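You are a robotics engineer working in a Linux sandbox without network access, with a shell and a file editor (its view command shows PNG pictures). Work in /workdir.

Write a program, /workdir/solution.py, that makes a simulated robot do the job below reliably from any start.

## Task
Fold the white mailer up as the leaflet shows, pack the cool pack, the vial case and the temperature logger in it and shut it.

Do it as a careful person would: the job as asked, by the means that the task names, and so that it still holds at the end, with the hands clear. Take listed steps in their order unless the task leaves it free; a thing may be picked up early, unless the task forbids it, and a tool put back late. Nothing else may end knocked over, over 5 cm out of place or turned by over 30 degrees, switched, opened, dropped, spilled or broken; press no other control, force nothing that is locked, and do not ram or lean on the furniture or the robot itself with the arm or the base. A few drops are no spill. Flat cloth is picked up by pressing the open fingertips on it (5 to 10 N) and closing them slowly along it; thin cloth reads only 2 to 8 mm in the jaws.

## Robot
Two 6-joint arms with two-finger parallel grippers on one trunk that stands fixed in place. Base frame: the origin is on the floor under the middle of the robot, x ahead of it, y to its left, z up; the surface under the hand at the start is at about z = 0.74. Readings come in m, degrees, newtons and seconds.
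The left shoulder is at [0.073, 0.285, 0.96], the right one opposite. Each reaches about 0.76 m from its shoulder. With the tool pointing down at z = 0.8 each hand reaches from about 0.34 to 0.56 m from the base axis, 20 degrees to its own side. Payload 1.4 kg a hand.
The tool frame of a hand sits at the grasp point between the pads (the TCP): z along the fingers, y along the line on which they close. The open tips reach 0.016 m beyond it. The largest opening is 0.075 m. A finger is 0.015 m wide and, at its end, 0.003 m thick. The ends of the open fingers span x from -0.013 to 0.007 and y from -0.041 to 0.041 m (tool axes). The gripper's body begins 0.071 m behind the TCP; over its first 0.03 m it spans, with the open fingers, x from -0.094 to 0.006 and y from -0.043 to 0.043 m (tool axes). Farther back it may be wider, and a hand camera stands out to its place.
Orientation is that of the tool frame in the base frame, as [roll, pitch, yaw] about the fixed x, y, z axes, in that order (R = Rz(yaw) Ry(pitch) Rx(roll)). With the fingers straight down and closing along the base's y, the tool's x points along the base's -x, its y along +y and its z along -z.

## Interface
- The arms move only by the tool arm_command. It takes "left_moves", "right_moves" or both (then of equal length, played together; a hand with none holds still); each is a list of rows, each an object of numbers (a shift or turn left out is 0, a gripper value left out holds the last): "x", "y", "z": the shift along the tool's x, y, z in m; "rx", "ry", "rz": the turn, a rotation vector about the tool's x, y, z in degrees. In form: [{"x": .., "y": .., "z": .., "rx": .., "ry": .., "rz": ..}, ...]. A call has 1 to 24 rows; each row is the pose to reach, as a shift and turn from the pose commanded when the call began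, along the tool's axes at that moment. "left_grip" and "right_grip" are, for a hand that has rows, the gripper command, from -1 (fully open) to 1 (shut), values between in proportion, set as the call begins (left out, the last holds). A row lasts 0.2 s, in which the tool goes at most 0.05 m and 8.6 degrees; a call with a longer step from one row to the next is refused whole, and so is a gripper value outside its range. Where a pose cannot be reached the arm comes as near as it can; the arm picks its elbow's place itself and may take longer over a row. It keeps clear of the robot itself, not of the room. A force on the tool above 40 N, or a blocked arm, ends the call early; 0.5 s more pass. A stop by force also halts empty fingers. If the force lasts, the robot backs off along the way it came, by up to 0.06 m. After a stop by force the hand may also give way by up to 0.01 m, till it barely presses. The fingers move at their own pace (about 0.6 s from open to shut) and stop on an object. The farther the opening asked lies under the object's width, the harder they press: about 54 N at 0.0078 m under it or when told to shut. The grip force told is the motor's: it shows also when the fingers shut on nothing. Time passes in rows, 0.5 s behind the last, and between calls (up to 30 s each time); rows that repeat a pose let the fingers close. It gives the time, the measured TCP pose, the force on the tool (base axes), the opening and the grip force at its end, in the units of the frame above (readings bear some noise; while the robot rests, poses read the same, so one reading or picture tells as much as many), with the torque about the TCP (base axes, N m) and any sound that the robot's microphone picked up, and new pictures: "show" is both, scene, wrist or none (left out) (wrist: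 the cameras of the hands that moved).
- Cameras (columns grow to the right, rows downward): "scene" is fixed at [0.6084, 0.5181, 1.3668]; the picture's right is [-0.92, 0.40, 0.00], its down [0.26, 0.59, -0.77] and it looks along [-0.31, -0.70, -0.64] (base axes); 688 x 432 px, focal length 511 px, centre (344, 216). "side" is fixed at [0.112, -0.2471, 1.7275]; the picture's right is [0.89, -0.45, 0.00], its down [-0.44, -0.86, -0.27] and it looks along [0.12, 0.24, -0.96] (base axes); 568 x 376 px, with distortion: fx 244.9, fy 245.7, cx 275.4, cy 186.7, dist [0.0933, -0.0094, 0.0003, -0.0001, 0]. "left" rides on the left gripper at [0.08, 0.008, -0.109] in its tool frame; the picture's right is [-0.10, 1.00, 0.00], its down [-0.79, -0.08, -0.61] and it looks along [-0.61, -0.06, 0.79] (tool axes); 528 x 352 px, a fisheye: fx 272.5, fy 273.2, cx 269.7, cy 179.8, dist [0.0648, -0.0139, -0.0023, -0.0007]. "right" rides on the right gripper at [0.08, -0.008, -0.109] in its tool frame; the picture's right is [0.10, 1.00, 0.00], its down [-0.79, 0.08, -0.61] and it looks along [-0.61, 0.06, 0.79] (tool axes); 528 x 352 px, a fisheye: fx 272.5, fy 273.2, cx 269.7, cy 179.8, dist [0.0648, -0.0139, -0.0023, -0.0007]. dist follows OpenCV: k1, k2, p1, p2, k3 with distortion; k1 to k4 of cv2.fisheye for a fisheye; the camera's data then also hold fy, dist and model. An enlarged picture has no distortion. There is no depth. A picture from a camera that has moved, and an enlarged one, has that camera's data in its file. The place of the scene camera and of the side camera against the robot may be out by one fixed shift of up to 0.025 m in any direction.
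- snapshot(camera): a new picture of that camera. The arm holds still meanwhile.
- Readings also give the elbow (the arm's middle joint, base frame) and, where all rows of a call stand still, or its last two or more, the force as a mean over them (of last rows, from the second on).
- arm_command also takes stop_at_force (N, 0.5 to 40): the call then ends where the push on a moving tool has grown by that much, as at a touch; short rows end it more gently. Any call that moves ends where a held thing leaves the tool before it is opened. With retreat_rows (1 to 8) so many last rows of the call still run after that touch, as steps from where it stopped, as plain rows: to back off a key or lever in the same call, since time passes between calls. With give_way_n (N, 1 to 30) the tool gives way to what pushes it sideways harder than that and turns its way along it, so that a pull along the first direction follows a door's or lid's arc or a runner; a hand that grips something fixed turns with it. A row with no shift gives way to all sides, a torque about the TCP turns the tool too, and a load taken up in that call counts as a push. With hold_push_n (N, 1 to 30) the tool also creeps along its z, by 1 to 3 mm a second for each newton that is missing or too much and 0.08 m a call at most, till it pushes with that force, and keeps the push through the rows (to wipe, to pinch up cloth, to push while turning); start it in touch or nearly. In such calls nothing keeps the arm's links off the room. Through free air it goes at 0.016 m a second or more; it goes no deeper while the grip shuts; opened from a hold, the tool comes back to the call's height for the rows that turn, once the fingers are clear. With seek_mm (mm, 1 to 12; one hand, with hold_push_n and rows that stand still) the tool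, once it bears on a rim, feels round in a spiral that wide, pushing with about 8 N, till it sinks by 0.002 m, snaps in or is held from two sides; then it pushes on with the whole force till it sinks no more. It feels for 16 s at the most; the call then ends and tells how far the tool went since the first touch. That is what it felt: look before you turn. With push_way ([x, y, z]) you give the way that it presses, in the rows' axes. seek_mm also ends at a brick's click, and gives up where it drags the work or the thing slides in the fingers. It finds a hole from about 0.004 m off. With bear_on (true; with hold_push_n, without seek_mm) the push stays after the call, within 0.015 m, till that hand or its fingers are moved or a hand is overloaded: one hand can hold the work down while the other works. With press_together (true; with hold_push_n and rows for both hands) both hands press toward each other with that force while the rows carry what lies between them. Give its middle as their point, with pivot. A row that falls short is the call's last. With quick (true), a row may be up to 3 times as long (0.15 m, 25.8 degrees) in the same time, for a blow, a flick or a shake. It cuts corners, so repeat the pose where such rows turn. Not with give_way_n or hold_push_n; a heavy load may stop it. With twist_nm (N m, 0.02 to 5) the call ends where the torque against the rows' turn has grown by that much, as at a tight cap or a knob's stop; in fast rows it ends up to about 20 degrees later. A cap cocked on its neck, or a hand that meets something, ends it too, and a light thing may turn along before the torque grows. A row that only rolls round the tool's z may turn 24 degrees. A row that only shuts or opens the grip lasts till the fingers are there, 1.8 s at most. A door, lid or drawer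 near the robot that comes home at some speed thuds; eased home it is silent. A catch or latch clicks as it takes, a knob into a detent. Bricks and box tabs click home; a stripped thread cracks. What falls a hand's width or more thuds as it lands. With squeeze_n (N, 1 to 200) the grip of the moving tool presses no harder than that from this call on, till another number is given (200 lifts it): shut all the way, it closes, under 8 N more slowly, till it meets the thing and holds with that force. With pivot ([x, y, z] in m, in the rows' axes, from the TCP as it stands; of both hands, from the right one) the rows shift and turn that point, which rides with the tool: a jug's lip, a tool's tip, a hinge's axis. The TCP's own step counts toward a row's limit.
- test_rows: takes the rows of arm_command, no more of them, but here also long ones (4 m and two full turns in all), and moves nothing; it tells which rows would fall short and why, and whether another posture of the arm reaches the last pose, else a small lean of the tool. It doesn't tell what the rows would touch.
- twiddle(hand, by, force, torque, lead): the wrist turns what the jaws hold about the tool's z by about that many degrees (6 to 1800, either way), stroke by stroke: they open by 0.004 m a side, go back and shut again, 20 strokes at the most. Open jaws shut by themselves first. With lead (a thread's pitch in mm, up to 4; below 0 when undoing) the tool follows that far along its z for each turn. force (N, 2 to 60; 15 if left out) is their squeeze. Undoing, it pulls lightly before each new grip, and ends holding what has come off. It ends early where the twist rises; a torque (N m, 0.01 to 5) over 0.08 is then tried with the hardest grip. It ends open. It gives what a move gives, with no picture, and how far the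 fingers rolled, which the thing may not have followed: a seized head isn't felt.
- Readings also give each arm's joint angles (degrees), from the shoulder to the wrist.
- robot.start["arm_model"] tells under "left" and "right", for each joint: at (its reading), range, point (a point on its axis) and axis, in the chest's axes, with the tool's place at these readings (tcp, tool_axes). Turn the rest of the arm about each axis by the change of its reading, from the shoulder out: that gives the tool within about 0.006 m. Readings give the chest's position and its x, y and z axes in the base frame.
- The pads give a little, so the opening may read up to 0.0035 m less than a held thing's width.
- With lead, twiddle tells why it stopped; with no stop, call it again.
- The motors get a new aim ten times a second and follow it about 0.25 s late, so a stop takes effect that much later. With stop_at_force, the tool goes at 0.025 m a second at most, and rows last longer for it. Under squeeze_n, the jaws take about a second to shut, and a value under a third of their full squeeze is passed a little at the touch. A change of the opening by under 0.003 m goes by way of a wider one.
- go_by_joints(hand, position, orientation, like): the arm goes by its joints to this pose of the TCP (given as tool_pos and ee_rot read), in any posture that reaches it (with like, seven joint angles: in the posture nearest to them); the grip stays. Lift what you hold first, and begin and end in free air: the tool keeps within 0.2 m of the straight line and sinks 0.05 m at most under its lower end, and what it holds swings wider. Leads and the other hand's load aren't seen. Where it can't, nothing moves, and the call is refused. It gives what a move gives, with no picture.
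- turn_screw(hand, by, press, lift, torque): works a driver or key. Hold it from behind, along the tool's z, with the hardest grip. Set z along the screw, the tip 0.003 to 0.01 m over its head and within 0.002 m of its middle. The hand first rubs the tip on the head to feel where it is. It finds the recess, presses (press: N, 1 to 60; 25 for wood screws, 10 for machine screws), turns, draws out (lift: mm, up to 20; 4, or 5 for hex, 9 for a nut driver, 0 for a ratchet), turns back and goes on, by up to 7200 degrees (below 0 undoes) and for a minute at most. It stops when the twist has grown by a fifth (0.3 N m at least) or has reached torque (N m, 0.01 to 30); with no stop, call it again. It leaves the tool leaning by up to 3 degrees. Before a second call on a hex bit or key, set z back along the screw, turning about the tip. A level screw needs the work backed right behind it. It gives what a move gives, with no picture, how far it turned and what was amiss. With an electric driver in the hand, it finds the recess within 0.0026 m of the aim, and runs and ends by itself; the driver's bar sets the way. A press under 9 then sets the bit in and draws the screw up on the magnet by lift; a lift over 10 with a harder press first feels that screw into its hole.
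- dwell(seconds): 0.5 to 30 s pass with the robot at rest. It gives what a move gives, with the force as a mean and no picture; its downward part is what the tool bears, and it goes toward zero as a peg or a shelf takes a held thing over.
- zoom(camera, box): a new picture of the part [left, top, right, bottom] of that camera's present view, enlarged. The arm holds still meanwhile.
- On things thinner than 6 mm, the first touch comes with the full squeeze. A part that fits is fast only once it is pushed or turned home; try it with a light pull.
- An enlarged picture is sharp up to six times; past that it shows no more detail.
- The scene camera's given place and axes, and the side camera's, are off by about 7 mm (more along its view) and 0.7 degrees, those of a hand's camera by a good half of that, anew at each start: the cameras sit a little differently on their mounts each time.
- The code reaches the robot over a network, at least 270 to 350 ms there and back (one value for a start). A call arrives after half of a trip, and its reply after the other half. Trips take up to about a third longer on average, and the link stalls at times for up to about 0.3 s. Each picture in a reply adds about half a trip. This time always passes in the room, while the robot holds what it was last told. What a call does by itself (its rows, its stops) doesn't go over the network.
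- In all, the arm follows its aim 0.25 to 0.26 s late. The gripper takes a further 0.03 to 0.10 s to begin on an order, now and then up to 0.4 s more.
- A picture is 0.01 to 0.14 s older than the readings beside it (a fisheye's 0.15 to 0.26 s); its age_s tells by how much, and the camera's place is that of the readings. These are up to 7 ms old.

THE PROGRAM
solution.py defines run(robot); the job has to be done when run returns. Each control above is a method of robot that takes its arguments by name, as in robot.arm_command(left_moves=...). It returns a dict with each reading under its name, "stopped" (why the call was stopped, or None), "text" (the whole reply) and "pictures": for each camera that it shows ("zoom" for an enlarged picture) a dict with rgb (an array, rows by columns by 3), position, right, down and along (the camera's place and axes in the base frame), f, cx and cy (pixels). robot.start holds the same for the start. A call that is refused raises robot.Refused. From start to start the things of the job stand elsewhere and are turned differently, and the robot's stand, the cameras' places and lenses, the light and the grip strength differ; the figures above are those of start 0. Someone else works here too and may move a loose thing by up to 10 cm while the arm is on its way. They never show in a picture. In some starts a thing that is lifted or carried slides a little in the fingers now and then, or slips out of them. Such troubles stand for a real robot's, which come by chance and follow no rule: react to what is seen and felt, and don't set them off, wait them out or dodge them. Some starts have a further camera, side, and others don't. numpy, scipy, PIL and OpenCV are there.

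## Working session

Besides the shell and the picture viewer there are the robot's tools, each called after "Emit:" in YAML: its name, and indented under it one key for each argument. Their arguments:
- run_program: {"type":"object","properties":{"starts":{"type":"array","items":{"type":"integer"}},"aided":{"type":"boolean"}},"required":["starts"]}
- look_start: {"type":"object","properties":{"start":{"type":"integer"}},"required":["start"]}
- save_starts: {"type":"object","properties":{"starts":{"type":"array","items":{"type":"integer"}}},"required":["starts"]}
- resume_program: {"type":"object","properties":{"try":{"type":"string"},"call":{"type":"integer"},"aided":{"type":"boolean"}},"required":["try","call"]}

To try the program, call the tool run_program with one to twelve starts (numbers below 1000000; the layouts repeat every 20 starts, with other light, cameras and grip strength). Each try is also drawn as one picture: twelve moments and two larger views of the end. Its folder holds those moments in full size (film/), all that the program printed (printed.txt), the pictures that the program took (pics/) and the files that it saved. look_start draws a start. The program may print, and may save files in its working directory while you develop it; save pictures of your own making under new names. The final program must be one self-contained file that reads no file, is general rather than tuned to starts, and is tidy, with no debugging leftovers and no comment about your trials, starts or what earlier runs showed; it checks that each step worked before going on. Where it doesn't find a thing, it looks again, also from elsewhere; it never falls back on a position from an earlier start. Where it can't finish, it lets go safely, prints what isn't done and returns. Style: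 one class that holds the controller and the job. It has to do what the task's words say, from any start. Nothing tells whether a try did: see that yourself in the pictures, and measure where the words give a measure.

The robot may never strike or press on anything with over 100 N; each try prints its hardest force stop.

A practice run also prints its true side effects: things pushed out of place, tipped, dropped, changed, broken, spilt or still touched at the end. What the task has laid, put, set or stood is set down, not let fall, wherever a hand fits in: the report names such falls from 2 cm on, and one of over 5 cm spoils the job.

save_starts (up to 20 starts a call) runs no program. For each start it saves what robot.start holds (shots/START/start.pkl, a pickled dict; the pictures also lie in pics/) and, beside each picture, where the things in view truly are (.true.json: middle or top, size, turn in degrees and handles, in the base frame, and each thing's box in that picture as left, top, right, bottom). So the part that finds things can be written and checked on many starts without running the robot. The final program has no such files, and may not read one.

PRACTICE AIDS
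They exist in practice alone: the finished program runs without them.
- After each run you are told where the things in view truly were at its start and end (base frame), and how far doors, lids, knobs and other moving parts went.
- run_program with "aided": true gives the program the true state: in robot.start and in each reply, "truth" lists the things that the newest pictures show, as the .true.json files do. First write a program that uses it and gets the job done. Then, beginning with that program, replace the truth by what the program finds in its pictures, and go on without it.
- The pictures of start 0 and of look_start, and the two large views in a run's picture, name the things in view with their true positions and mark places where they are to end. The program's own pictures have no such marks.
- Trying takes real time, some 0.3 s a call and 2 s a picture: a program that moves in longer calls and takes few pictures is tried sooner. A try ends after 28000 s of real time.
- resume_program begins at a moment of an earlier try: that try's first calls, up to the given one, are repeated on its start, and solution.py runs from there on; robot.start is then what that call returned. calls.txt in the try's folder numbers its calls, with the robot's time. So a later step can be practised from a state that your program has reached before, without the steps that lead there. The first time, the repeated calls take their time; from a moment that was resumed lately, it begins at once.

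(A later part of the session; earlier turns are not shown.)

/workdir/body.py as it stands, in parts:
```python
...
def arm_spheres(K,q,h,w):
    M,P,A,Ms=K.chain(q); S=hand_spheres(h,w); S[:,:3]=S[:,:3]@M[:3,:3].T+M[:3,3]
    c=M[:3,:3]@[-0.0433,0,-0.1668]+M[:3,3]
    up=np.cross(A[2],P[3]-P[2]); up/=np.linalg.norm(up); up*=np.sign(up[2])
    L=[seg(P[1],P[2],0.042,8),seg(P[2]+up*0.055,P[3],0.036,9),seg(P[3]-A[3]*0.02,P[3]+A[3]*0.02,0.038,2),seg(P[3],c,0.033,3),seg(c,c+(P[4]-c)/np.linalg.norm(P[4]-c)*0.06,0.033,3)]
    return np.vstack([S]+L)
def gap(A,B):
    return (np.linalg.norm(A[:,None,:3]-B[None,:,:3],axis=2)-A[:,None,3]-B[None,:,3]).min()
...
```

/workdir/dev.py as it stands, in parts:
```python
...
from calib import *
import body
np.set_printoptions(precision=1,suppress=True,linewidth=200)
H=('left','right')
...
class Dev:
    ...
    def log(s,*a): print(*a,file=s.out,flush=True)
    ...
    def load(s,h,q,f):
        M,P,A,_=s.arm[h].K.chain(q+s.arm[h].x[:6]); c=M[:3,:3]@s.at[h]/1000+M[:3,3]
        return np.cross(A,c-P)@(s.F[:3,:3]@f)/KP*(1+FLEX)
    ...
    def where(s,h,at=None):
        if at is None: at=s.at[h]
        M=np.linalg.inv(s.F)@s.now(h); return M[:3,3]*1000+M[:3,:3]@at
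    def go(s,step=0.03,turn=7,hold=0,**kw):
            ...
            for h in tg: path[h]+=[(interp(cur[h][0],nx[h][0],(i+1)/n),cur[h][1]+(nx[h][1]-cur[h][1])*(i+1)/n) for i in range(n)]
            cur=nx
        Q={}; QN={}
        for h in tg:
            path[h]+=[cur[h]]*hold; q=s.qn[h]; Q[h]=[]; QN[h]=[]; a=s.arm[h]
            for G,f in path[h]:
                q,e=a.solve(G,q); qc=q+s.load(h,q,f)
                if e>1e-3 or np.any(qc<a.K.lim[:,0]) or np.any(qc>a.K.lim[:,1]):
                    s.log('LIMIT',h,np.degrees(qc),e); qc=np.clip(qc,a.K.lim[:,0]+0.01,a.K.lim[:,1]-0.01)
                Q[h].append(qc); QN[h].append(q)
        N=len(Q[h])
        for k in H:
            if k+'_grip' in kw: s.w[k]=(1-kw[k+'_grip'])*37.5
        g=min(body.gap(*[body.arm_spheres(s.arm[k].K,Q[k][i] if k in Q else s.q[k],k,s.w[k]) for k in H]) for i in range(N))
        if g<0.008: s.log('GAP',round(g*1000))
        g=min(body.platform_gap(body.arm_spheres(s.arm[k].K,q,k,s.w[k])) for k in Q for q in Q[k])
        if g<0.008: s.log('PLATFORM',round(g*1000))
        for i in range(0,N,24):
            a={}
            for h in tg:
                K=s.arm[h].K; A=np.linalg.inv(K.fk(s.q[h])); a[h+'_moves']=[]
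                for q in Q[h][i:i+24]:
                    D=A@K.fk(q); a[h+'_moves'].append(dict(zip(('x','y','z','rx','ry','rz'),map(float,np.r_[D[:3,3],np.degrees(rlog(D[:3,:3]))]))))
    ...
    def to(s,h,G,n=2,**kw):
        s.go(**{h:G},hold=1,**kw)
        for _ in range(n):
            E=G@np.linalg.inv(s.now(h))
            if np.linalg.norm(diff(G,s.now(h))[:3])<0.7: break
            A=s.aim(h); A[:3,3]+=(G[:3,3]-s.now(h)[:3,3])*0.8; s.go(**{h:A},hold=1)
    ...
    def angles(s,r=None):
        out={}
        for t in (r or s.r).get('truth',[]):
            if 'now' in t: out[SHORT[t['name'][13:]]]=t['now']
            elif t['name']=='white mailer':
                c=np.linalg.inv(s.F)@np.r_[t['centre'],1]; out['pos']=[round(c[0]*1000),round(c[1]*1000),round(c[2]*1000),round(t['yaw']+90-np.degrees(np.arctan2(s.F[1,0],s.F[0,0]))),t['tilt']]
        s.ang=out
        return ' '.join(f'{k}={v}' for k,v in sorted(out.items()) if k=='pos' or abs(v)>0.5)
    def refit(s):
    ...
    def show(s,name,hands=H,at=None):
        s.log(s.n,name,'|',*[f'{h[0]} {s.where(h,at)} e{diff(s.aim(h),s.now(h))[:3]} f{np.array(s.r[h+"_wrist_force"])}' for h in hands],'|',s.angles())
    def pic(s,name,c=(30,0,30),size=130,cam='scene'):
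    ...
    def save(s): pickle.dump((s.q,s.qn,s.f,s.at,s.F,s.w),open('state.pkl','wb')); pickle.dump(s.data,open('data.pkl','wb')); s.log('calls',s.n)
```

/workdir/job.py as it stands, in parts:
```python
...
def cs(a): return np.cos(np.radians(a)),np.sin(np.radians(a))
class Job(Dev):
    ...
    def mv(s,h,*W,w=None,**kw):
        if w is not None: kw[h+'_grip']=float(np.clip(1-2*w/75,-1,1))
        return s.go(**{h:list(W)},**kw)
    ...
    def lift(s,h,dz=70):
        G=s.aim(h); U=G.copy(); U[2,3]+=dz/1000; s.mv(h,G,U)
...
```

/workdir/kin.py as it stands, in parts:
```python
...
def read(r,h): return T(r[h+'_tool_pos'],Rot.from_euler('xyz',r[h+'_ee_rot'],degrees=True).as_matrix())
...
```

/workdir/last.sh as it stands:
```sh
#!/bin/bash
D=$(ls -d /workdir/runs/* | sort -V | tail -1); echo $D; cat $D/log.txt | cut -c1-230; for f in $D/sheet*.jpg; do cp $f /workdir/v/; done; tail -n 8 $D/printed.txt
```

View /workdir/v/top.png

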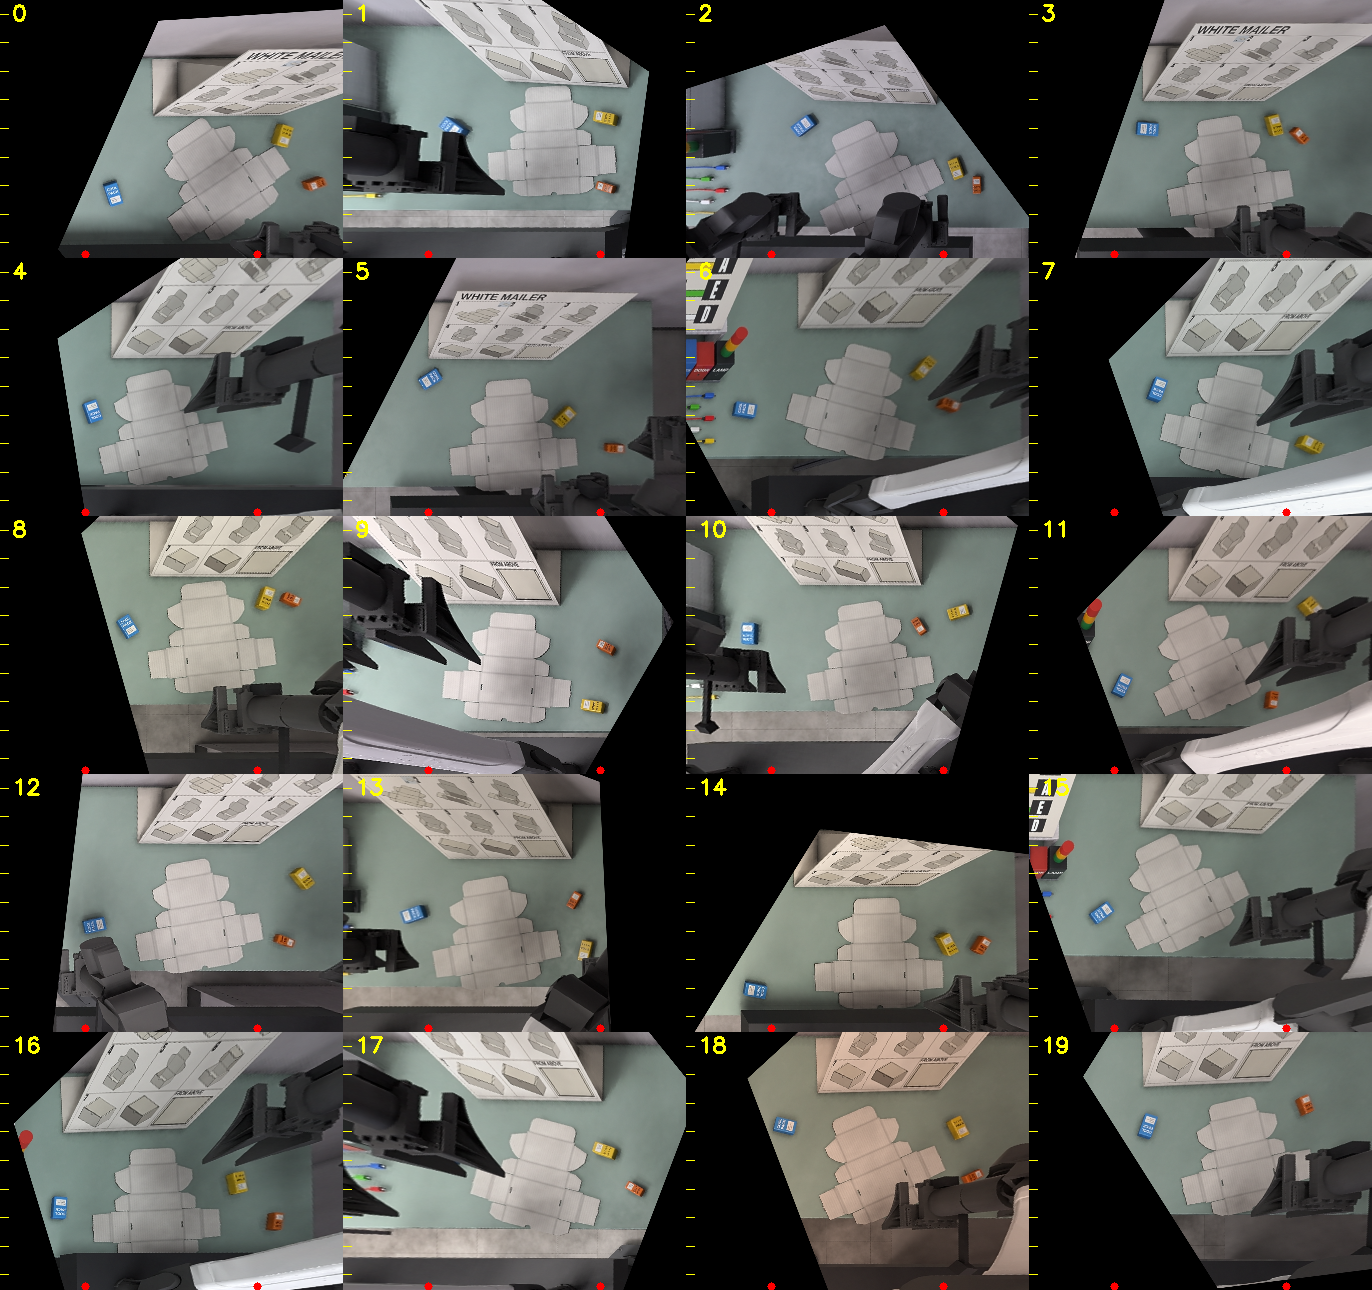

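View /workdir/start0/pics/000_scene.png

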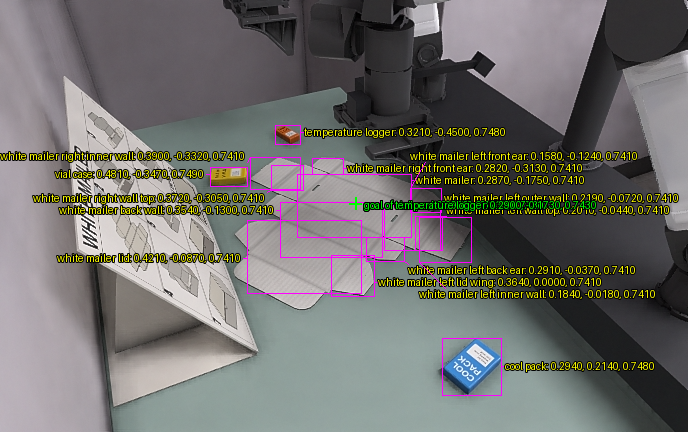

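```bash
cd /workdir && ls v runs && python3 -c "
import json
print(json.load(open('poses.json')))
" && cat shots/9/pics/*scene.true.json | head -c 5000
```

```text
runs:
002_start16
003_start13
004_start9
005_start9
006_start9
007_start9
008_start9
009_start9
010_start9
011_start9
012_start9
013_start9
014_start9
015_start9
016_start9
017_start9
018_start9
019_start9
020_start9
021_start9

v:
a.png
leafA.png
leafB.png
rect.png
scene_0.png
scene_12.png
scene_16.png
scene_4.png
scene_8.png
sheet0.jpg
side_0.png
side_12.png
side_16.png
side_4.png
side_8.png
top.png
{'0': [0.287, -0.175, 0.5793821274354314], '1': [0.376, -0.155, 0.05749053448331232], '2': [0.269, -0.108, 0.43691601018101345], '3': [0.283, -0.104, 0.15573349858721608], '4': [0.292, 0.051, 0.20943951023931956], '5': [0.264, 0.006, 0.07181871218451108], '6': [0.377, 0.053, -0.2617993877991494], '7': [0.306, -0.063, -0.21944735775616153], '8': [0.47, -0.135, 0.11012951673739124], '9': [0.355, 0.002, -0.07402715891255873], '10': [0.374, -0.055, 0.13962634015954636], '11': [0.38, -0.052, 0.43691601018101345], '12': [0.38, -0.086, 0.17453292519943295], '13': [0.328, 0.032, 0.17453292519943295], '14': [0.247, -0.056, 0.021527774214961548], '15': [0.471, 0.053, 0.47123889803846897], '16': [0.269, 0.066, 0.0454232794215772], '17': [0.369, -0.084, -0.2513590869843447], '18': [0.432, -0.085, 0.40803050793021844], '19': [0.434, -0.129, 0.21892781203435163]}
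{"time_s": 0.0, "things": [{"name": "white mailer", "centre": [0.355, 0.002, 0.741], "size": [0.186, 0.103, 0.003], "yaw": -94.0, "tilt": 0, "foot_top_z": [0.74, 0.743], "box": [252, 195, 348, 273]}, {"name": "cool pack", "centre": [0.512, 0.362, 0.748], "size": [0.044, 0.072, 0.017], "yaw": 169.0, "tilt": 0, "foot_top_z": [0.74, 0.757]}, {"name": "white mailer inside", "top": [0.359, 0.002, 0.743], "size": [0.142, 0.076], "yaw": -94.0}, {"name": "vial case", "centre": [0.294, -0.297, 0.749], "size": [0.036, 0.07, 0.018], "yaw": 171.0, "tilt": 0, "foot_top_z": [0.74, 0.758], "box": [335, 340, 380, 395]}, {"name": "temperature logger", "centre": [0.497, -0.34, 0.748], "size": [0.028, 0.058, 0.016], "yaw": 153.0, "tilt": 0, "foot_top_z": [0.74, 0.756], "box": [481, 311, 512, 350]}, {"name": "white mailer left front ear", "centre": [0.284, 0.12, 0.741], "handles": [[0.289, 0.137, 0.741]], "moves": "turns", "axis": [1.0, -0.07, 0.0], "pivot": [0.28, 0.098, 0.741], "now": -0.0, "shut_open": [90.0, 0.0], "box": [220, 197, 251, 218]}, {"name": "white mailer left outer wall", "centre": [0.364, 0.125, 0.741], "moves": "turns", "axis": [1.0, -0.07, 0.0], "pivot": [0.362, 0.095, 0.741], "now": -0.0, "shut_open": [90.0, 0.0], "box": [242, 179, 305, 209]}, {"name": "white mailer left wall top", "centre": [0.367, 0.157, 0.741], "moves": "turns", "axis": [1.0, -0.07, 0.0], "pivot": [0.366, 0.154, 0.741], "now": -0.0, "shut_open": [90.0, 0.0], "box": [243, 178, 292, 191]}, {"name": "white mailer left inner wall", "centre": [0.369, 0.189, 0.741], "handles": [[0.371, 0.211, 0.741]], "moves": "turns", "axis": [1.0, -0.07, 0.0], "pivot": [0.367, 0.161, 0.741], "now": -0.0, "shut_open": [90.0, 0.0], "box": [236, 164, 290, 190]}, {"name": "white mailer front wall", "centre": [0.275, 0.008, 0.741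], "moves": "turns", "axis": [0.07, 1.0, 0.0], "pivot": [0.304, 0.006, 0.741], "now": 0.0, "shut_open": [90.0, 0.0], "box": [221, 210, 289, 283]}, {"name": "white mailer right wall top", "centre": [0.344, -0.153, 0.741], "moves": "turns", "axis": [-1.0, 0.07, 0.0], "pivot": [0.344, -0.15, 0.741], "now": -0.0, "shut_open": [90.0, 0.0], "box": [306, 278, 365, 299]}, {"name": "white mailer right inner wall", "centre": [0.342, -0.185, 0.741], "handles": [[0.34, -0.207, 0.741]], "moves": "turns", "axis": [-1.0, 0.07, 0.0], "pivot": [0.344, -0.157, 0.741], "now": -0.0, "shut_open": [90.0, 0.0], "box": [307, 280, 381, 326]}, {"name": "white mailer right outer wall", "centre": [0.346, -0.121, 0.741], "moves": "turns", "axis": [-1.0, 0.07, 0.0], "pivot": [0.349, -0.091, 0.741], "now": -0.0, "shut_open": [90.0, 0.0], "box": [290, 254, 366, 299]}, {"name": "white mailer right front ear", "centre": [0.268, -0.104, 0.741], "handles": [[0.27, -0.122, 0.741]], "moves": "turns", "axis": [-1.0, 0.07, 0.0], "pivot": [0.267, -0.082, 0.741], "now": -0.0, "shut_open": [90.0, 0.0], "box": [255, 272, 297, 300]}, {"name": "white mailer left back ear", "centre": [0.443, 0.108, 0.741], "handles": [[0.44, 0.125, 0.741]], "moves": "turns", "axis": [1.0, -0.07, 0.0], "pivot": [0.443, 0.086, 0.741], "now": 0.0, "shut_open": [90.0, 0.0], "box": [298, 179, 333, 195]}, {"name": "white mailer right back ear", "centre": [0.427, -0.116, 0.741], "handles": [[0.422, -0.133, 0.741]], "moves": "turns", "axis": [-1.0, 0.07, 0.0], "pivot": [0.43, -0.094, 0.741], "now": 0.0, "shut_open": [90.0, 0.0], "box": [349, 244, 383, 271]}]}
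```

```bash
cd /workdir && cat > exp1.py <<'EOF'
from job import *
FL={'fe':(-76,90,48,(-76,35)),'be':(76,90,48,(76,35)),'w':(171,82.3,50.2,(150,30)),'i':(28,159,57.5,(20,60))}
def hold(d,h,u,v,f=18,t=25,side=3):
    z,x=(0,-cs(t)[1],-cs(t)[0]),(-1,0,0)
    W=lambda w,f=(0,0,0): d.W(h,(u,v,w),z,x,f,w=0)
    d.mv(h,W(60),w=0); d.mv(h,W(12),W(4),W(4,(0,-side,-f)),hold=1)
def pry(d,h,k,N,t,top=45,rows=3,P=3,ft=2,w=0):
    u,v0,L,(hu,hv)=FL[k]; o=OTHER[h]
    z,x=(0,-cs(t)[1],-cs(t)[0]),(-1,0,0)
    W=lambda v,ww,f=(0,0,0): d.W(h,(u,v,ww),z,x,f,finger=(0,1,0),w=w)
    th=3 if w==0 else 0
    d.mv(h,W(v0+L+12,60),w=w)
    hold(d,o,hu,-hv)
    d.to(h,W(v0+L+th+7,8)[0])
    e=v0+L+th
    d.mv(h,W(e+5,1,(0,0,-P)),hold=1); a=d.where(h)
    d.mv(h,W(e,1,(0,-N/2,-P)),W(e,0.5,(0,-N,-P)),step=0.01,hold=1); b=d.where(h)
    def E(a):
        c,n=cs(a); return W(v0+th+L*c,0.5+L*n,(0,-N*c-ft*n,-N*n+ft*c))
    d.mv(h,*[E(a) for a in np.linspace(0,top,rows+1)[1:]],step=0.05,turn=8.5); c=d.where(h); d.angles(); key=h[0].upper()+k; mid=d.ang.get(key)
    d.mv(h,W(e+10,55)); d.lift(o); A=d.angles()
    d.log(key,dict(N=N,t=t,rows=rows,P=P,w=w),'down',a,'push',b,'lift',c,'mid',mid,'rest',d.ang.get(key),'|',A)
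    d.refit()
EOF
cat > solution.py <<'EOF'
import sys; sys.path.insert(0,'/workdir')
from exp1 import *
def run(robot):
    d=Job(robot)
    d.go(left=d.W('left',(30,200,150),(0,0,-1),(-1,0,0)),right=d.W('right',(30,200,150),(0,0,-1),(-1,0,0)),left_grip=1,right_grip=1)
    d.pic('a',(20,0,0),200)
    for h,k,N,t in [('right','w',8,3),('right','be',8,3),('right','i',8,3),('right','fe',6,3),('left','fe',10,3),('left','i',10,3),('left','be',6,8),('left','w',10,8)]:
        pry(d,h,k,N,t)
    d.go(left=d.W('left',(30,250,150),(0,0,-1),(-1,0,0)),right=d.W('right',(30,250,150),(0,0,-1),(-1,0,0)))
    d.pic('a',(20,0,0),200)
    d.save()
EOF
python3 fake.py
```

```text
86 PIC a  >> LIMIT left [  187.5   266.9    68.8 14246.4    90.4  -172.8] 7.9985774
86 PIC a  >> PLATFORM -38
calls 86
```

```bash
cd /workdir && cut -c1-200 /tmp/fk/log.txt | head -40
```

```text
2 PIC a 
LIMIT left [26.7 79.8 28.9 81.9 69.4 28. ] 0.1076098203021186
LIMIT left [ 27.8  93.4  28.9 465.5  67.   29.7] 0.28607493426233443
LIMIT left [ 27.8  95.7  28.9 467.8  67.   29.7] 0.05811607718228099
LIMIT left [ 27.8 101.6  29.  836.8  67.   29.7] 0.1491036331691153
LIMIT left [  27.8  152.9   29.  1262.8   67.1   29.8] 0.5394004761328038
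LIMIT left [  27.8   34.4  150.6 1752.6   67.    29.7] 0.2657286084761639
LIMIT left [  27.8   96.5   28.9 2263.7   67.    29.7] 0.18373804678859743
LIMIT left [  27.8  119.8   29.  2663.    67.1   29.7] 0.42518658234230594
LIMIT left [  27.8  119.1   29.  3021.8   67.1   29.7] 0.45552010584900937
LIMIT left [  27.9   90.4   28.9 3322.3   67.    29.7] 0.1852630498171872
LIMIT left [  27.9   90.8   28.9 3320.3   67.    29.7] 0.17808562680034093
LIMIT left [  28.    92.1   29.3 3316.7   68.7   29.6] 0.1780856258625349
LIMIT left [  28.2   93.3   29.7 3313.1   70.4   29.6] 0.17808562586253057
LIMIT left [  28.4   94.6   30.1 3309.6   72.1   29.5] 0.17808562586253204
LIMIT left [  28.6   95.9   30.4 3306.    73.8   29.5] 0.17808562586254378
LIMIT left [  28.6   95.9   30.4 3306.    73.8   29.5] 0.17808562586252621
PLATFORM -2
LIMIT left [  28.4   94.6   30.1 3309.6   72.1   29.5] 2.018883395141494e-07
LIMIT left [  28.2   93.3   29.7 3313.1   70.4   29.6] 2.00736290135065e-07
LIMIT left [  28.    92.1   29.3 3316.7   68.7   29.6] 2.0073530808919785e-07
LIMIT left [  27.9   90.8   28.9 3320.3   67.    29.7] 2.007353072187787e-07
LIMIT left [  27.8   86.2   33.1 3320.8   67.    29.7] 5.122473347048876e-07
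LIMIT left [  27.8   82.5   35.3 3322.3   67.    29.7] 1.5621731786312516e-07
LIMIT left [  27.8   79.4   36.1 3324.5   67.    29.6] 7.150952371426727e-06
Rw {'N': 8, 't': 3, 'rows': 3, 'P': 3, 'w': 0} down [ 168.3 -143.1   -9.4] push [170.9 -82.1  -0.6] lift [170.  -74.5  28.1] mid None rest None | 
LIMIT left [  28.6   73.7   43.  3317.3   66.9   30.5] 1.2177335903700665e-07
LIMIT left [  29.4   68.9   48.6 3310.5   66.8   31.3] 4.796507039801494e-06
LIMIT left [  30.1   64.5   53.5 3303.9   67.    32.2] 2.475849924587527e-06
LIMIT left [  30.9   60.6   57.8 3297.4   67.3   33. ] 1.734321750307488e-06
LIMIT left [  31.7   57.2   61.8 3290.9   67.7   33.8] 1.4530000639494566e-06
LIMIT left [  31.7   59.2   63.6 3287.1   67.7   33.8] 5.096146987733234e-06
LIMIT left [  31.8   61.6   64.7 3283.5   67.8   33.8] 4.514395164499807e-06
LIMIT left [  31.8   62.5   64.9 3282.4   67.8   33.8] 3.54817491110799e-07
LIMIT left [  32.    64.    65.6 3282.3   69.7   33.5] 2.7373287039805978e-08
LIMIT left [  32.2   65.5   66.3 3282.2   71.6   33.1] 2.7372045847811417e-08
LIMIT left [  32.4   67.1   67.1 3282.1   73.4   32.8] 2.73720458967865e-08
LIMIT left [  32.7   68.6   67.8 3281.9   75.3   32.4] 2.7372045738237246e-08
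LIMIT left [  32.7   68.6   67.8 3281.9   75.3   32.4] 2.737204562589095e-08
LIMIT left [  32.4   67.1   67.1 3282.1   73.4   32.8] 2.763129781247597e-08
```

```bash
cd /workdir && sed -i 's/    z,x=(0,-cs(t)\[1\],-cs(t)\[0\]),(-1,0,0)\n    W=lambda w,f/XX/' exp1.py && python3 - <<'EOF'
s=open('/workdir/exp1.py').read()
s=s.replace("""    z,x=(0,-cs(t)[1],-cs(t)[0]),(-1,0,0)
    W=lambda w,f""","""    z,x=(0.3 if u>0 else 0.1,-0.45,-0.85),(-1,0.3,0)
    W=lambda w,f""")
open('/workdir/exp1.py','w').write(s)
s=open('/workdir/dev.py').read()
s=s.replace("s.log('LIMIT',h,np.degrees(qc),e); qc=np.clip(qc,a.K.lim[:,0]+0.01,a.K.lim[:,1]-0.01)","s.log('LIMIT',h,np.degrees(qc),e); qc=np.clip(qc,a.K.lim[:,0]+0.01,a.K.lim[:,1]-0.01); q=np.clip(q,a.K.lim[:,0]-0.2,a.K.lim[:,1]+0.2)")
open('/workdir/dev.py','w').write(s)
EOF
python3 fake.py; grep -c LIMIT /tmp/fk/log.txt; cut -c1-120 /tmp/fk/log.txt | head -30
```

```text
79 PIC a  >> PLATFORM -33
79 PIC a  >> LIMIT left [14.3 94.6 48.3 89.1 83.3 14.6] 1.5086283235133005e-06
calls 79
81
2 PIC a 
Rw {'N': 8, 't': 3, 'rows': 3, 'P': 3, 'w': 0} down [ 168.3 -143.1   -9.4] push [170.9 -82.1  -0.6] lift [170.  -74.5  2
Rbe {'N': 8, 't': 3, 'rows': 3, 'P': 3, 'w': 0} down [  74.  -148.7   -6. ] push [ 83.3 -92.5   3.6] lift [ 81.4 -85.   
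Ri {'N': 8, 't': 3, 'rows': 3, 'P': 3, 'w': 0} down [  26.8 -226.1   -3.7] push [  34.8 -177.4    2.9] lift [  34.1 -165
PLATFORM -6
PLATFORM -1
Rfe {'N': 6, 't': 3, 'rows': 3, 'P': 3, 'w': 0} down [ -76.4 -148.8   -2.5] push [ -60.9 -104.1    5.1] lift [-62.8 -91.
PLATFORM -16
PLATFORM -10
Lfe {'N': 10, 't': 3, 'rows': 3, 'P': 3, 'w': 0} down [-76.6 148.   -2.9] push [-59.1  86.4   9. ] lift [-62.2  81.9  36
Li {'N': 10, 't': 3, 'rows': 3, 'P': 3, 'w': 0} down [ 26.4 225.6  -5. ] push [ 28.7 165.    2.2] lift [ 28.8 157.3  35.
Lbe {'N': 6, 't': 8, 'rows': 3, 'P': 3, 'w': 0} down [ 73.3 148.9  -7.3] push [ 76.3 106.9  -1. ] lift [76.7 94.6 32.7] 
LIMIT left [15.4 72.8 28.9 80.1 82.1 15.1] 0.007271448690727046
LIMIT left [ 15.1 136.2  29.  535.   82.1  14.9] 0.5674764842752116
LIMIT left [ 15.1 120.   39.1  93.7  82.1  14.9] 4.0980923771972456e-06
LIMIT left [ 15.1 112.8  44.5  90.4  82.1  14.9] 2.035865767612868e-07
LIMIT left [ 15.2 106.8  47.7  88.   82.1  14.9] 6.161095773548887e-08
LIMIT left [15.3 86.  28.9 84.6 82.1 15. ] 0.020764987028560913
LIMIT left [15.3 87.3 28.9 86.7 82.1 15. ] 0.07236602804074503
LIMIT left [15.3 88.9 28.9 90.6 82.1 15.1] 0.13264990857556733
LIMIT left [ 15.3  91.9  28.9 458.5  82.1  15.1] 0.20956193677055956
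LIMIT left [ 15.3  99.8  29.  474.8  82.1  15.1] 0.29809528033780053
LIMIT left [ 15.1 171.3  46.2 553.6  82.   15.2] 0.6554261263390784
LIMIT left [ 14.6 166.8  63.4 554.3  81.5  15.4] 0.6342498005320522
LIMIT left [ 15.  149.2  97.8 551.3  81.8  15.2] 0.5991841002639559
LIMIT left [ 15.3 126.9 132.2 555.9  82.1  15.1] 0.5434576560842957
LIMIT left [ 15.3 110.6 149.4 567.   82.1  15.1] 0.510393089553922
LIMIT left [ 15.3 109.5 149.4 571.7  82.1  15.1] 0.5161004892498183
LIMIT left [ 15.3 109.4 149.4 571.7  82.1  15.1] 0.5161751626677643
PLATFORM -36
```

```bash
cd /workdir && python3 - <<'EOF'
s=open('/workdir/exp1.py').read()
s=s.replace("z,x=(0.3 if u>0 else 0.1,-0.45,-0.85),(-1,0.3,0)","z,x=(0.3 if u>0 else 0.0,-0.45,-0.85),(-1,0.3 if u>0 else 1,0)")
open('/workdir/exp1.py','w').write(s)
s=open('/workdir/solution.py').read()
s=s.replace(",('left','w',10,8)","").replace("('left','be',6,8)","('left','be',8,8)")
open('/workdir/solution.py','w').write(s)
EOF
python3 fake.py; grep -c LIMIT /tmp/fk/log.txt; cut -c1-60 /tmp/fk/log.txt | head -30
```

```text
calls 67
0
2 PIC a 
Rw {'N': 8, 't': 3, 'rows': 3, 'P': 3, 'w': 0} down [ 168.3 
Rbe {'N': 8, 't': 3, 'rows': 3, 'P': 3, 'w': 0} down [  74. 
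Ri {'N': 8, 't': 3, 'rows': 3, 'P': 3, 'w': 0} down [  26.8 
Rfe {'N': 6, 't': 3, 'rows': 3, 'P': 3, 'w': 0} down [ -76.4
Lfe {'N': 10, 't': 3, 'rows': 3, 'P': 3, 'w': 0} down [-76.6
Li {'N': 10, 't': 3, 'rows': 3, 'P': 3, 'w': 0} down [ 26.4 
Lbe {'N': 8, 't': 8, 'rows': 3, 'P': 3, 'w': 0} down [ 73.3 
67 PIC a 
calls 67
```

Emit:
run_program:
  starts: [9]
  aided: true

```text
start 9: the program ran to its end; ended at 139 s after 79 calls; force stops 0; side effects: none; picture: runs/022_start9/film.png
truly, at the start (base frame, m): white mailer middle [0.355, 0.002, 0.741], turned -94.0 degrees; cool pack middle [0.512, 0.362, 0.748], turned 169.0 degrees; white mailer inside top [0.359, 0.002, 0.743], turned -94.0 degrees; vial case middle [0.294, -0.297, 0.749], turned 171.0 degrees; temperature logger middle [0.497, -0.34, 0.748], turned 153.0 degrees; white mailer left front ear middle [0.284, 0.12, 0.741], turned to -0.0 degrees (shut 90.0, open 0.0); white mailer left outer wall middle [0.364, 0.125, 0.741], turned to -0.0 degrees (shut 90.0, open 0.0); white mailer left wall top middle [0.367, 0.157, 0.741], turned to -0.0 degrees (shut 90.0, open 0.0); white mailer left inner wall middle [0.369, 0.189, 0.741], turned to -0.0 degrees (shut 90.0, open 0.0); white mailer front wall middle [0.275, 0.008, 0.741], turned to 0.0 degrees (shut 90.0, open 0.0); white mailer right wall top middle [0.344, -0.153, 0.741], turned to -0.0 degrees (shut 90.0, open 0.0); white mailer right inner wall middle [0.342, -0.185, 0.741], turned to -0.0 degrees (shut 90.0, open 0.0); white mailer right outer wall middle [0.346, -0.121, 0.741], turned to -0.0 degrees (shut 90.0, open 0.0); white mailer right front ear middle [0.268, -0.104, 0.741], turned to -0.0 degrees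 (shut 90.0, open 0.0); white mailer left back ear middle [0.443, 0.108, 0.741], turned to 0.0 degrees (shut 90.0, open 0.0); white mailer right back ear middle [0.427, -0.116, 0.741], turned to 0.0 degrees (shut 90.0, open 0.0)
truly, at the end (base frame, m): white mailer middle [0.356, 0.002, 0.742], turned -94.0 degrees; cool pack middle [0.512, 0.362, 0.748], turned 169.0 degrees; white mailer inside top [0.36, 0.002, 0.743], turned -94.0 degrees; vial case middle [0.294, -0.297, 0.749], turned 171.0 degrees; temperature logger middle [0.497, -0.34, 0.748], turned 153.0 degrees; white mailer right inner wall middle [0.342, -0.185, 0.742], turned to -0.4 degrees (shut 90.0, open 0.0); white mailer left inner wall middle [0.371, 0.189, 0.742], turned to 0.8 degrees (shut 90.0, open 0.0); white mailer right wall top middle [0.345, -0.153, 0.742], turned to -0.5 degrees (shut 90.0, open 0.0); white mailer left wall top middle [0.368, 0.158, 0.742], turned to -1.4 degrees (shut 90.0, open 0.0); white mailer right outer wall middle [0.347, -0.12, 0.742], turned to 0.6 degrees (shut 90.0, open 0.0); white mailer left outer wall middle [0.366, 0.125, 0.742], turned to 0.5 degrees (shut 90.0, open 0.0); white mailer right back ear middle [0.427, -0.116, 0.744], turned to 7.5 degrees (shut 90.0, open 0.0); white mailer left back ear middle [0.444, 0.108, 0.742], turned to 2.1 degrees (shut 90.0, open 0.0); white mailer left front ear middle [0.285, 0.12, 0.747], turned to 13.7 degrees (shut 90.0, open 0.0); white mailer right front ear middle [0.269, -0.104, 0.743], turned to 2.9 degrees (shut 90.0, open 0.0); white mailer left lid wing middle [0.524, 0.093, 0.742], turned to 0.1 degrees (shut 90.0, open 0.0)
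truly, parts that move: white mailer left front ear turns from 90 (shut) to 0 (open) degrees: -0 at the start, -0 to 37.4 on the way, 13.7 at the end; white mailer left outer wall turns from 90 (shut) to 0 (open) degrees: -0 at the start, -0 to 0.6 on the way, 0.5 at the end; white mailer left wall top turns from 90 (shut) to 0 (open) degrees: -0 at the start, -1.4 to -0 on the way, -1.4 at the end; white mailer left inner wall turns from 90 (shut) to 0 (open) degrees: -0 at the start, -0 to 0.8 on the way, 0.8 at the end; white mailer front wall turns from 90 (shut) to 0 (open) degrees: 0 at the start, 0 to 0.1 on the way, 0 at the end; white mailer right wall top turns from 90 (shut) to 0 (open) degrees: -0 at the start, -0.5 to -0 on the way, -0.5 at the end; white mailer right inner wall turns from 90 (shut) to 0 (open) degrees: -0 at the start, -0.4 to -0 on the way, -0.4 at the end; white mailer right outer wall turns from 90 (shut) to 0 (open) degrees: -0 at the start, -0 to 0.9 on the way, 0.6 at the end
```

```bash
cd /workdir && sed -i 's/cut -c1-230/cut -c1-290/' last.sh && ./last.sh
```

```text
/workdir/runs/022_start9
2 PIC a pos=[0, 0, 1, 0, 0]
Rw {'N': 8, 't': 3, 'rows': 3, 'P': 3, 'w': 0} down [ 170.5 -141.9    0.6] push [ 170.5 -133.4    1.2] lift [169.6 -91.6  29.2] mid 6.9 rest 6.9 | Rw=6.9 pos=[1, 0, 2, 0, 0]
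Rbe {'N': 8, 't': 3, 'rows': 3, 'P': 3, 'w': 0} down [  75.3 -148.     0.4] push [  75.1 -139.4    1.3] lift [  77.2 -117.6   27.3] mid 7.5 rest 7.5 | Rbe=7.5 Rw=6.9 pos=[0, 0, 2, 0, 0]
Ri {'N': 8, 't': 3, 'rows': 3, 'P': 3, 'w': 0} down [  26.5 -226.5    0.7] push [  26.4 -218.6    0.5] lift [  28.5 -174.7   35.7] mid -0.4 rest -0.4 | Rbe=7.5 Ro=0.9 Rw=6.9 pos=[0, -1, 2, 0, 0]
Rfe {'N': 6, 't': 3, 'rows': 3, 'P': 3, 'w': 0} down [ -77.5 -148.8    0.4] push [ -75.3 -139.6    0.6] lift [-64.6 -99.   36.7] mid 2.9 rest 2.9 | Rbe=7.5 Rfe=2.9 Ro=0.9 pos=[0, 0, 2, 0, 0]
Lfe {'N': 10, 't': 3, 'rows': 3, 'P': 3, 'w': 0} down [-78.1 148.8   0.4] push [-79.4 140.8   0.8] lift [-79.1 131.2  29.9] mid 37.4 rest 13.7 | Lfe=13.7 Rbe=7.5 Rfe=2.9 Ro=0.8 pos=[0, 0, 2, 0, 0]
Li {'N': 10, 't': 3, 'rows': 3, 'P': 3, 'w': 0} down [ 27.6 226.4   0.3] push [ 26.  219.7   0.4] lift [ 26.  183.7  34.3] mid 0.8 rest 0.8 | Lfe=13.7 Li=0.8 Lo=0.6 Lt=-1.4 Rbe=7.5 Ro=0.6 pos=[0, 1, 2, 0, 0]
Lbe {'N': 8, 't': 8, 'rows': 3, 'P': 3, 'w': 0} down [ 75.8 147.7   0.8] push [ 75.3 139.7   0.9] lift [71.1 95.4 23.5] mid 2.1 rest 2.1 | Lbe=2.1 Lfe=13.7 Li=0.8 Lt=-1.4 Rbe=7.5 Rw=6.9 pos=[0, 0, 2, 0, 0]
79 PIC a Lbe=2.1 Lfe=13.7 Li=0.8 Lt=-1.4 Rbe=7.5 Rfe=2.9 Ro=0.6 pos=[0, 0, 2, 0, 0]
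calls 79
```

```bash
cd /workdir
cat > exp2.py <<'EOF'
from job import *
UP=np.array([0,0,1.])
def tilt(front=0,out=0): return np.array([np.tan(np.radians(front)),-np.tan(np.radians(out)),-1])
class J2(Job):
    def hold(d,h,u,v,w=75,f=(0,0,-20),out=25,front=0,bias=0,hi=60):
        z,x=tilt(front,out),(0,1,0)
        def W(ww,f=(0,0,0)):
            G=d.W(h,(u,v,ww),z,x,f); d.at[h]=d.at[h]+np.array([0,bias*np.sign(G[0][0,1]),0]); return G
        d.mv(h,W(hi),w=w); d.mv(h,W(12),W(4),W(4,f),hold=1); d.show('hold',[h])
    def pry(d,h,o,e,L,x,N=12,top=45,rows=2,P=3,ft=2,pitch=(0,0,0),key=None):
        o,e=np.array(o,float),np.array(e,float); z=-UP+pitch
        W=lambda r,w,f=(0,0,0): d.W(h,o+e*(r+3)+UP*w,z,x,f)
        d.mv(h,W(L+12,50),w=0); d.to(h,W(L+7,8)[0])
        d.mv(h,W(L+5,1,-P*UP),hold=1); a=d.where(h)
        d.mv(h,W(L,1,-N/2*e-P*UP),W(L,0.5,-N*e-P*UP),step=0.015,hold=1); b=d.where(h)
        def E(a):
            c,n=cs(a); return W(L*c,0.5+L*n,(-N*c-ft*n)*e+(-N*n+ft*c)*UP)
        d.mv(h,*[E(a) for a in np.linspace(0,top,rows+1)[1:]],step=0.05,turn=8.5); c=d.where(h); d.angles(); mid=d.ang.get(key)
        d.mv(h,W(L+10,55)); A=d.angles()
        d.log(d.n,key,dict(N=N,rows=rows),'down',a,'push',b,'lift',c,'mid',mid,'rest',d.ang.get(key),'|',A)
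    def arc(d,h,o,e,L,z,x,slope,M,dep=12,along=0):
        """function a -> waypoint of the closed fingertips pushing a flap round"""
        o,e=np.array(o,float),np.array(e,float); D=lambda a: e*cs(a)[0]+UP*cs(a)[1]
        R=ori(z,x)
        def W(a,k=1,dep=dep,off=0,dv=0):
            n=D(a+90); p=o+UP*1.5+L*D(a)-dep*D(max(a,slope))-(1.5+off)*n
            p=p-n*(3*abs(R[:,1]@n)+6.5*abs(R[:,0]@n)); p[2]=max(p[2],3*abs(R[2,1])+6.5*abs(R[2,0])); p[1]+=dv
            return d.W(h,p,z,x,k*(M/(L-dep)*1000*n-(along if a<slope else 0)*D(a)))
        return W
EOF
cat > solution.py <<'EOF'
import sys; sys.path.insert(0,'/workdir')
from exp2 import *
def run(robot):
    d=J2(robot)
    d.go(left=d.W('left',(30,200,150),(0,0,-1),(-1,1,0)),right=d.W('right',(0,200,150),(0,0,-1),(-1,1,0)),left_grip=1,right_grip=1)
    d.pic('a',(20,0,0),200)
    d.hold('left',57,10,f=(-4,0,-24),out=25,bias=-15)
    d.pry('right',(-51.5,22,0),(-1,0,0),59,(0,1,0),N=12,key='F')
    d.pic('pried',(-50,0,20),110)
    z=tilt(25,15); W=d.arc('right',(-51.5,35,0),(-1,0,0),59,z,(0,1,0),73,0.19,along=3)
    d.mv('right',d.W('right',(-125,35,40),z,(0,1,0)),d.W('right',(-122,35,5),z,(0,1,0)),hold=1); d.show('pre')
    d.mv('right',W(15,0),W(25,0.7),step=0.01); d.show('25')
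    d.mv('right',W(35),W(50),W(65),step=0.01); d.show('65')
    d.mv('right',W(80),W(95,dv=5),W(110,dv=10),step=0.01); d.show('110'); d.pic('110',(-50,0,20),110)
    d.mv('right',W(125,dv=15),W(140,dv=20),W(152,dv=20),W(163,dv=20),step=0.01,hold=1); d.show('163'); d.pic('163',(-50,0,20),110)
    d.mv('right',*[W(a,0,dv=20) for a in (150,130,110,90,70)],d.W('right',(-100,80,90),z,(0,1,0))); d.show('off'); d.pic('off',(-50,0,20),110)
    d.lift('left'); d.refit()
    d.save()
EOF
python3 fake.py
```

```text
10 F {'N': 12, 'rows >> GAP -3
12 pre | l [-52.7  7 >> PLATFORM -10
13 25 | l [-52.7  74 >> PLATFORM 0
calls 21
```

```bash
cd /workdir && sed -i "s/d.hold('left',57,10,f=(-4,0,-24),out=25,bias=-15)/d.hold('left',57,5,w=64,f=(-4,0,-24),out=42,bias=-15)/; s/z=tilt(25,15)/z=tilt(15,15)/; s/(0,1,0),73,0.19/(0,1,0),83,0.19/" solution.py && python3 fake.py; grep -E "GAP|PLAT" /tmp/fk/log.txt
```

```text
10 F {'N': 12, 'rows >> GAP -4
12 pre | l [-65.4  8 >> PLATFORM 7
calls 21
GAP 4
GAP -4
PLATFORM 7
```

```bash
cd /workdir && cat > gapinfo.py <<'EOF'
import numpy as np, body
def info(s,Q):
    S=[body.arm_spheres(s.arm[k].K,Q[k],k,s.w[k]) for k in ('left','right')]
    D=np.linalg.norm(S[0][:,None,:3]-S[1][None,:,:3],axis=2)-S[0][:,None,3]-S[1][None,:,3]
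    i,j=np.unravel_index(D.argmin(),D.shape); out=[]
    for k,P in (('left',S[0][i]),('right',S[1][j])):
        M=np.linalg.inv(s.arm[k].K.fk(Q[k])); out.append(np.round((M@np.r_[P[:3],1])[:3]*1000))
    return out
EOF
python3 - <<'EOF'
s=open('/workdir/dev.py').read()
s=s.replace("""        g=min(body.gap(*[body.arm_spheres(s.arm[k].K,Q[k][i] if k in Q else s.q[k],k,s.w[k]) for k in H]) for i in range(N))
        if g<0.008: s.log('GAP',round(g*1000))""","""        g,i=min((body.gap(*[body.arm_spheres(s.arm[k].K,Q[k][i] if k in Q else s.q[k],k,s.w[k]) for k in H]),i) for i in range(N))
        if g<0.008: s.log('GAP',round(g*1000),i,N,*gapinfo.info(s,{k:Q[k][i] if k in Q else s.q[k] for k in H}))""").replace("import body\n","import body, gapinfo\n")
open('/workdir/dev.py','w').write(s)
EOF
python3 fake.py; grep -E "GAP|PLAT" /tmp/fk/log.txt
```

```text
10 F {'N': 12, 'rows >> GAP -4 1 2 [ -73.  -61. -282.] [ -95.  -31. -166.]
12 pre | l [-65.4  8 >> PLATFORM 7
calls 21
GAP 4 2 5 [-95. -56. -54.] [-33.  -7. -12.]
GAP -4 1 2 [ -73.  -61. -282.] [ -95.  -31. -166.]
PLATFORM 7
```

```bash
cd /workdir && sed -i "s/d.hold('left',57,5,w=64/d.hold('left',57,22,w=64/; s/(-51.5,22,0),(-1,0,0),59,(0,1,0),N=12,key='F')/(-51.5,30,0),(-1,0,0),59,(0,1,0),N=12,key='F',lat=(0,-1.5,0))/" solution.py && sed -i "s/key=None):/key=None,lat=(0,0,0)):/; s/W(L,0.5,-N\*e-P\*UP)/W(L,0.5,-N*e-P*UP+lat)/; s/(-N\*n+ft\*c)\*UP)/(-N*n+ft*c)*UP+lat)/" exp2.py && python3 fake.py; grep -E "GAP|PLAT" /tmp/fk/log.txt
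```

```text
12 pre | l [-63.5  9 >> PLATFORM 7
calls 21
PLATFORM 7
```

Emit:
run_program:
  starts: [9]
  aided: true

```text
start 9: the program ran to its end; ended at 42 s after 23 calls; force stops 1, the hardest at 40 N; side effects: none; picture: runs/023_start9/film.png
truly, at the start (base frame, m): white mailer middle [0.355, 0.002, 0.741], turned -94.0 degrees; cool pack middle [0.512, 0.362, 0.748], turned 169.0 degrees; white mailer inside top [0.359, 0.002, 0.743], turned -94.0 degrees; vial case middle [0.294, -0.297, 0.749], turned 171.0 degrees; temperature logger middle [0.497, -0.34, 0.748], turned 153.0 degrees; white mailer left front ear middle [0.284, 0.12, 0.741], turned to -0.0 degrees (shut 90.0, open 0.0); white mailer left outer wall middle [0.364, 0.125, 0.741], turned to -0.0 degrees (shut 90.0, open 0.0); white mailer left wall top middle [0.367, 0.157, 0.741], turned to -0.0 degrees (shut 90.0, open 0.0); white mailer left inner wall middle [0.369, 0.189, 0.741], turned to -0.0 degrees (shut 90.0, open 0.0); white mailer front wall middle [0.275, 0.008, 0.741], turned to 0.0 degrees (shut 90.0, open 0.0); white mailer right wall top middle [0.344, -0.153, 0.741], turned to -0.0 degrees (shut 90.0, open 0.0); white mailer right inner wall middle [0.342, -0.185, 0.741], turned to -0.0 degrees (shut 90.0, open 0.0); white mailer right outer wall middle [0.346, -0.121, 0.741], turned to -0.0 degrees (shut 90.0, open 0.0); white mailer right front ear middle [0.268, -0.104, 0.741], turned to -0.0 degrees (shut 90.0, open 0.0); white mailer left back ear middle [0.443, 0.108, 0.741], turned to 0.0 degrees (shut 90.0, open 0.0); white mailer right back ear middle [0.427, -0.116, 0.741], turned to 0.0 degrees (shut 90.0, open 0.0)
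truly, at the end (base frame, m): white mailer middle [0.362, -0.002, 0.742], turned -91.0 degrees; cool pack middle [0.512, 0.362, 0.748], turned 169.0 degrees; white mailer inside top [0.366, -0.002, 0.743], turned -91.0 degrees; vial case middle [0.294, -0.297, 0.749], turned 171.0 degrees; temperature logger middle [0.497, -0.34, 0.748], turned 153.0 degrees; white mailer right front ear middle [0.281, -0.113, 0.746], turned to -0.0 degrees (shut 90.0, open 0.0); white mailer front wall middle [0.281, -0.001, 0.746], turned to 8.3 degrees (shut 90.0, open 0.0); white mailer right outer wall middle [0.36, -0.125, 0.742], turned to 0.2 degrees (shut 90.0, open 0.0); white mailer right wall top middle [0.36, -0.158, 0.742], turned to -0.1 degrees (shut 90.0, open 0.0); white mailer right inner wall middle [0.359, -0.189, 0.742], turned to -0.0 degrees (shut 90.0, open 0.0); white mailer back wall middle [0.443, -0.003, 0.741], turned to -0.0 degrees (shut 90.0, open 0.0); white mailer lid middle [0.522, -0.004, 0.742], turned to 0.0 degrees (shut 90.0, open 0.0); white mailer left front ear middle [0.284, 0.112, 0.746], turned to 0.0 degrees (shut 90.0, open 0.0); white mailer left back ear middle [0.443, 0.11, 0.742], turned to 1.0 degrees (shut 90.0, open 0.0); white mailer right back ear middle [0.44, -0.115, 0.742], turned to 0.5 degrees (shut 90.0, open 0.0); white mailer left lid wing middle [0.524, 0.1, 0.742], turned to 0.1 degrees (shut 90.0, open 0.0)
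truly, parts that move: white mailer left front ear turns from 90 (shut) to 0 (open) degrees: -0 at the start, -0 to -0 on the way, 0 at the end; white mailer left outer wall turns from 90 (shut) to 0 (open) degrees: -0 at the start, -0 to 0.6 on the way, 0.6 at the end; white mailer left wall top turns from 90 (shut) to 0 (open) degrees: -0 at the start, -0 to -0 on the way, -0 at the end; white mailer left inner wall turns from 90 (shut) to 0 (open) degrees: -0 at the start, -0 to -0 on the way, -0 at the end; white mailer front wall turns from 90 (shut) to 0 (open) degrees: 0 at the start, 0 to 25.8 on the way, 8.3 at the end; white mailer right wall top turns from 90 (shut) to 0 (open) degrees: -0 at the start, -0.1 to -0 on the way, -0.1 at the end; white mailer right inner wall turns from 90 (shut) to 0 (open) degrees: -0 at the start, -0 to -0 on the way, -0 at the end; white mailer right outer wall turns from 90 (shut) to 0 (open) degrees: -0 at the start, -0 to 0.2 on the way, 0.2 at the end
```

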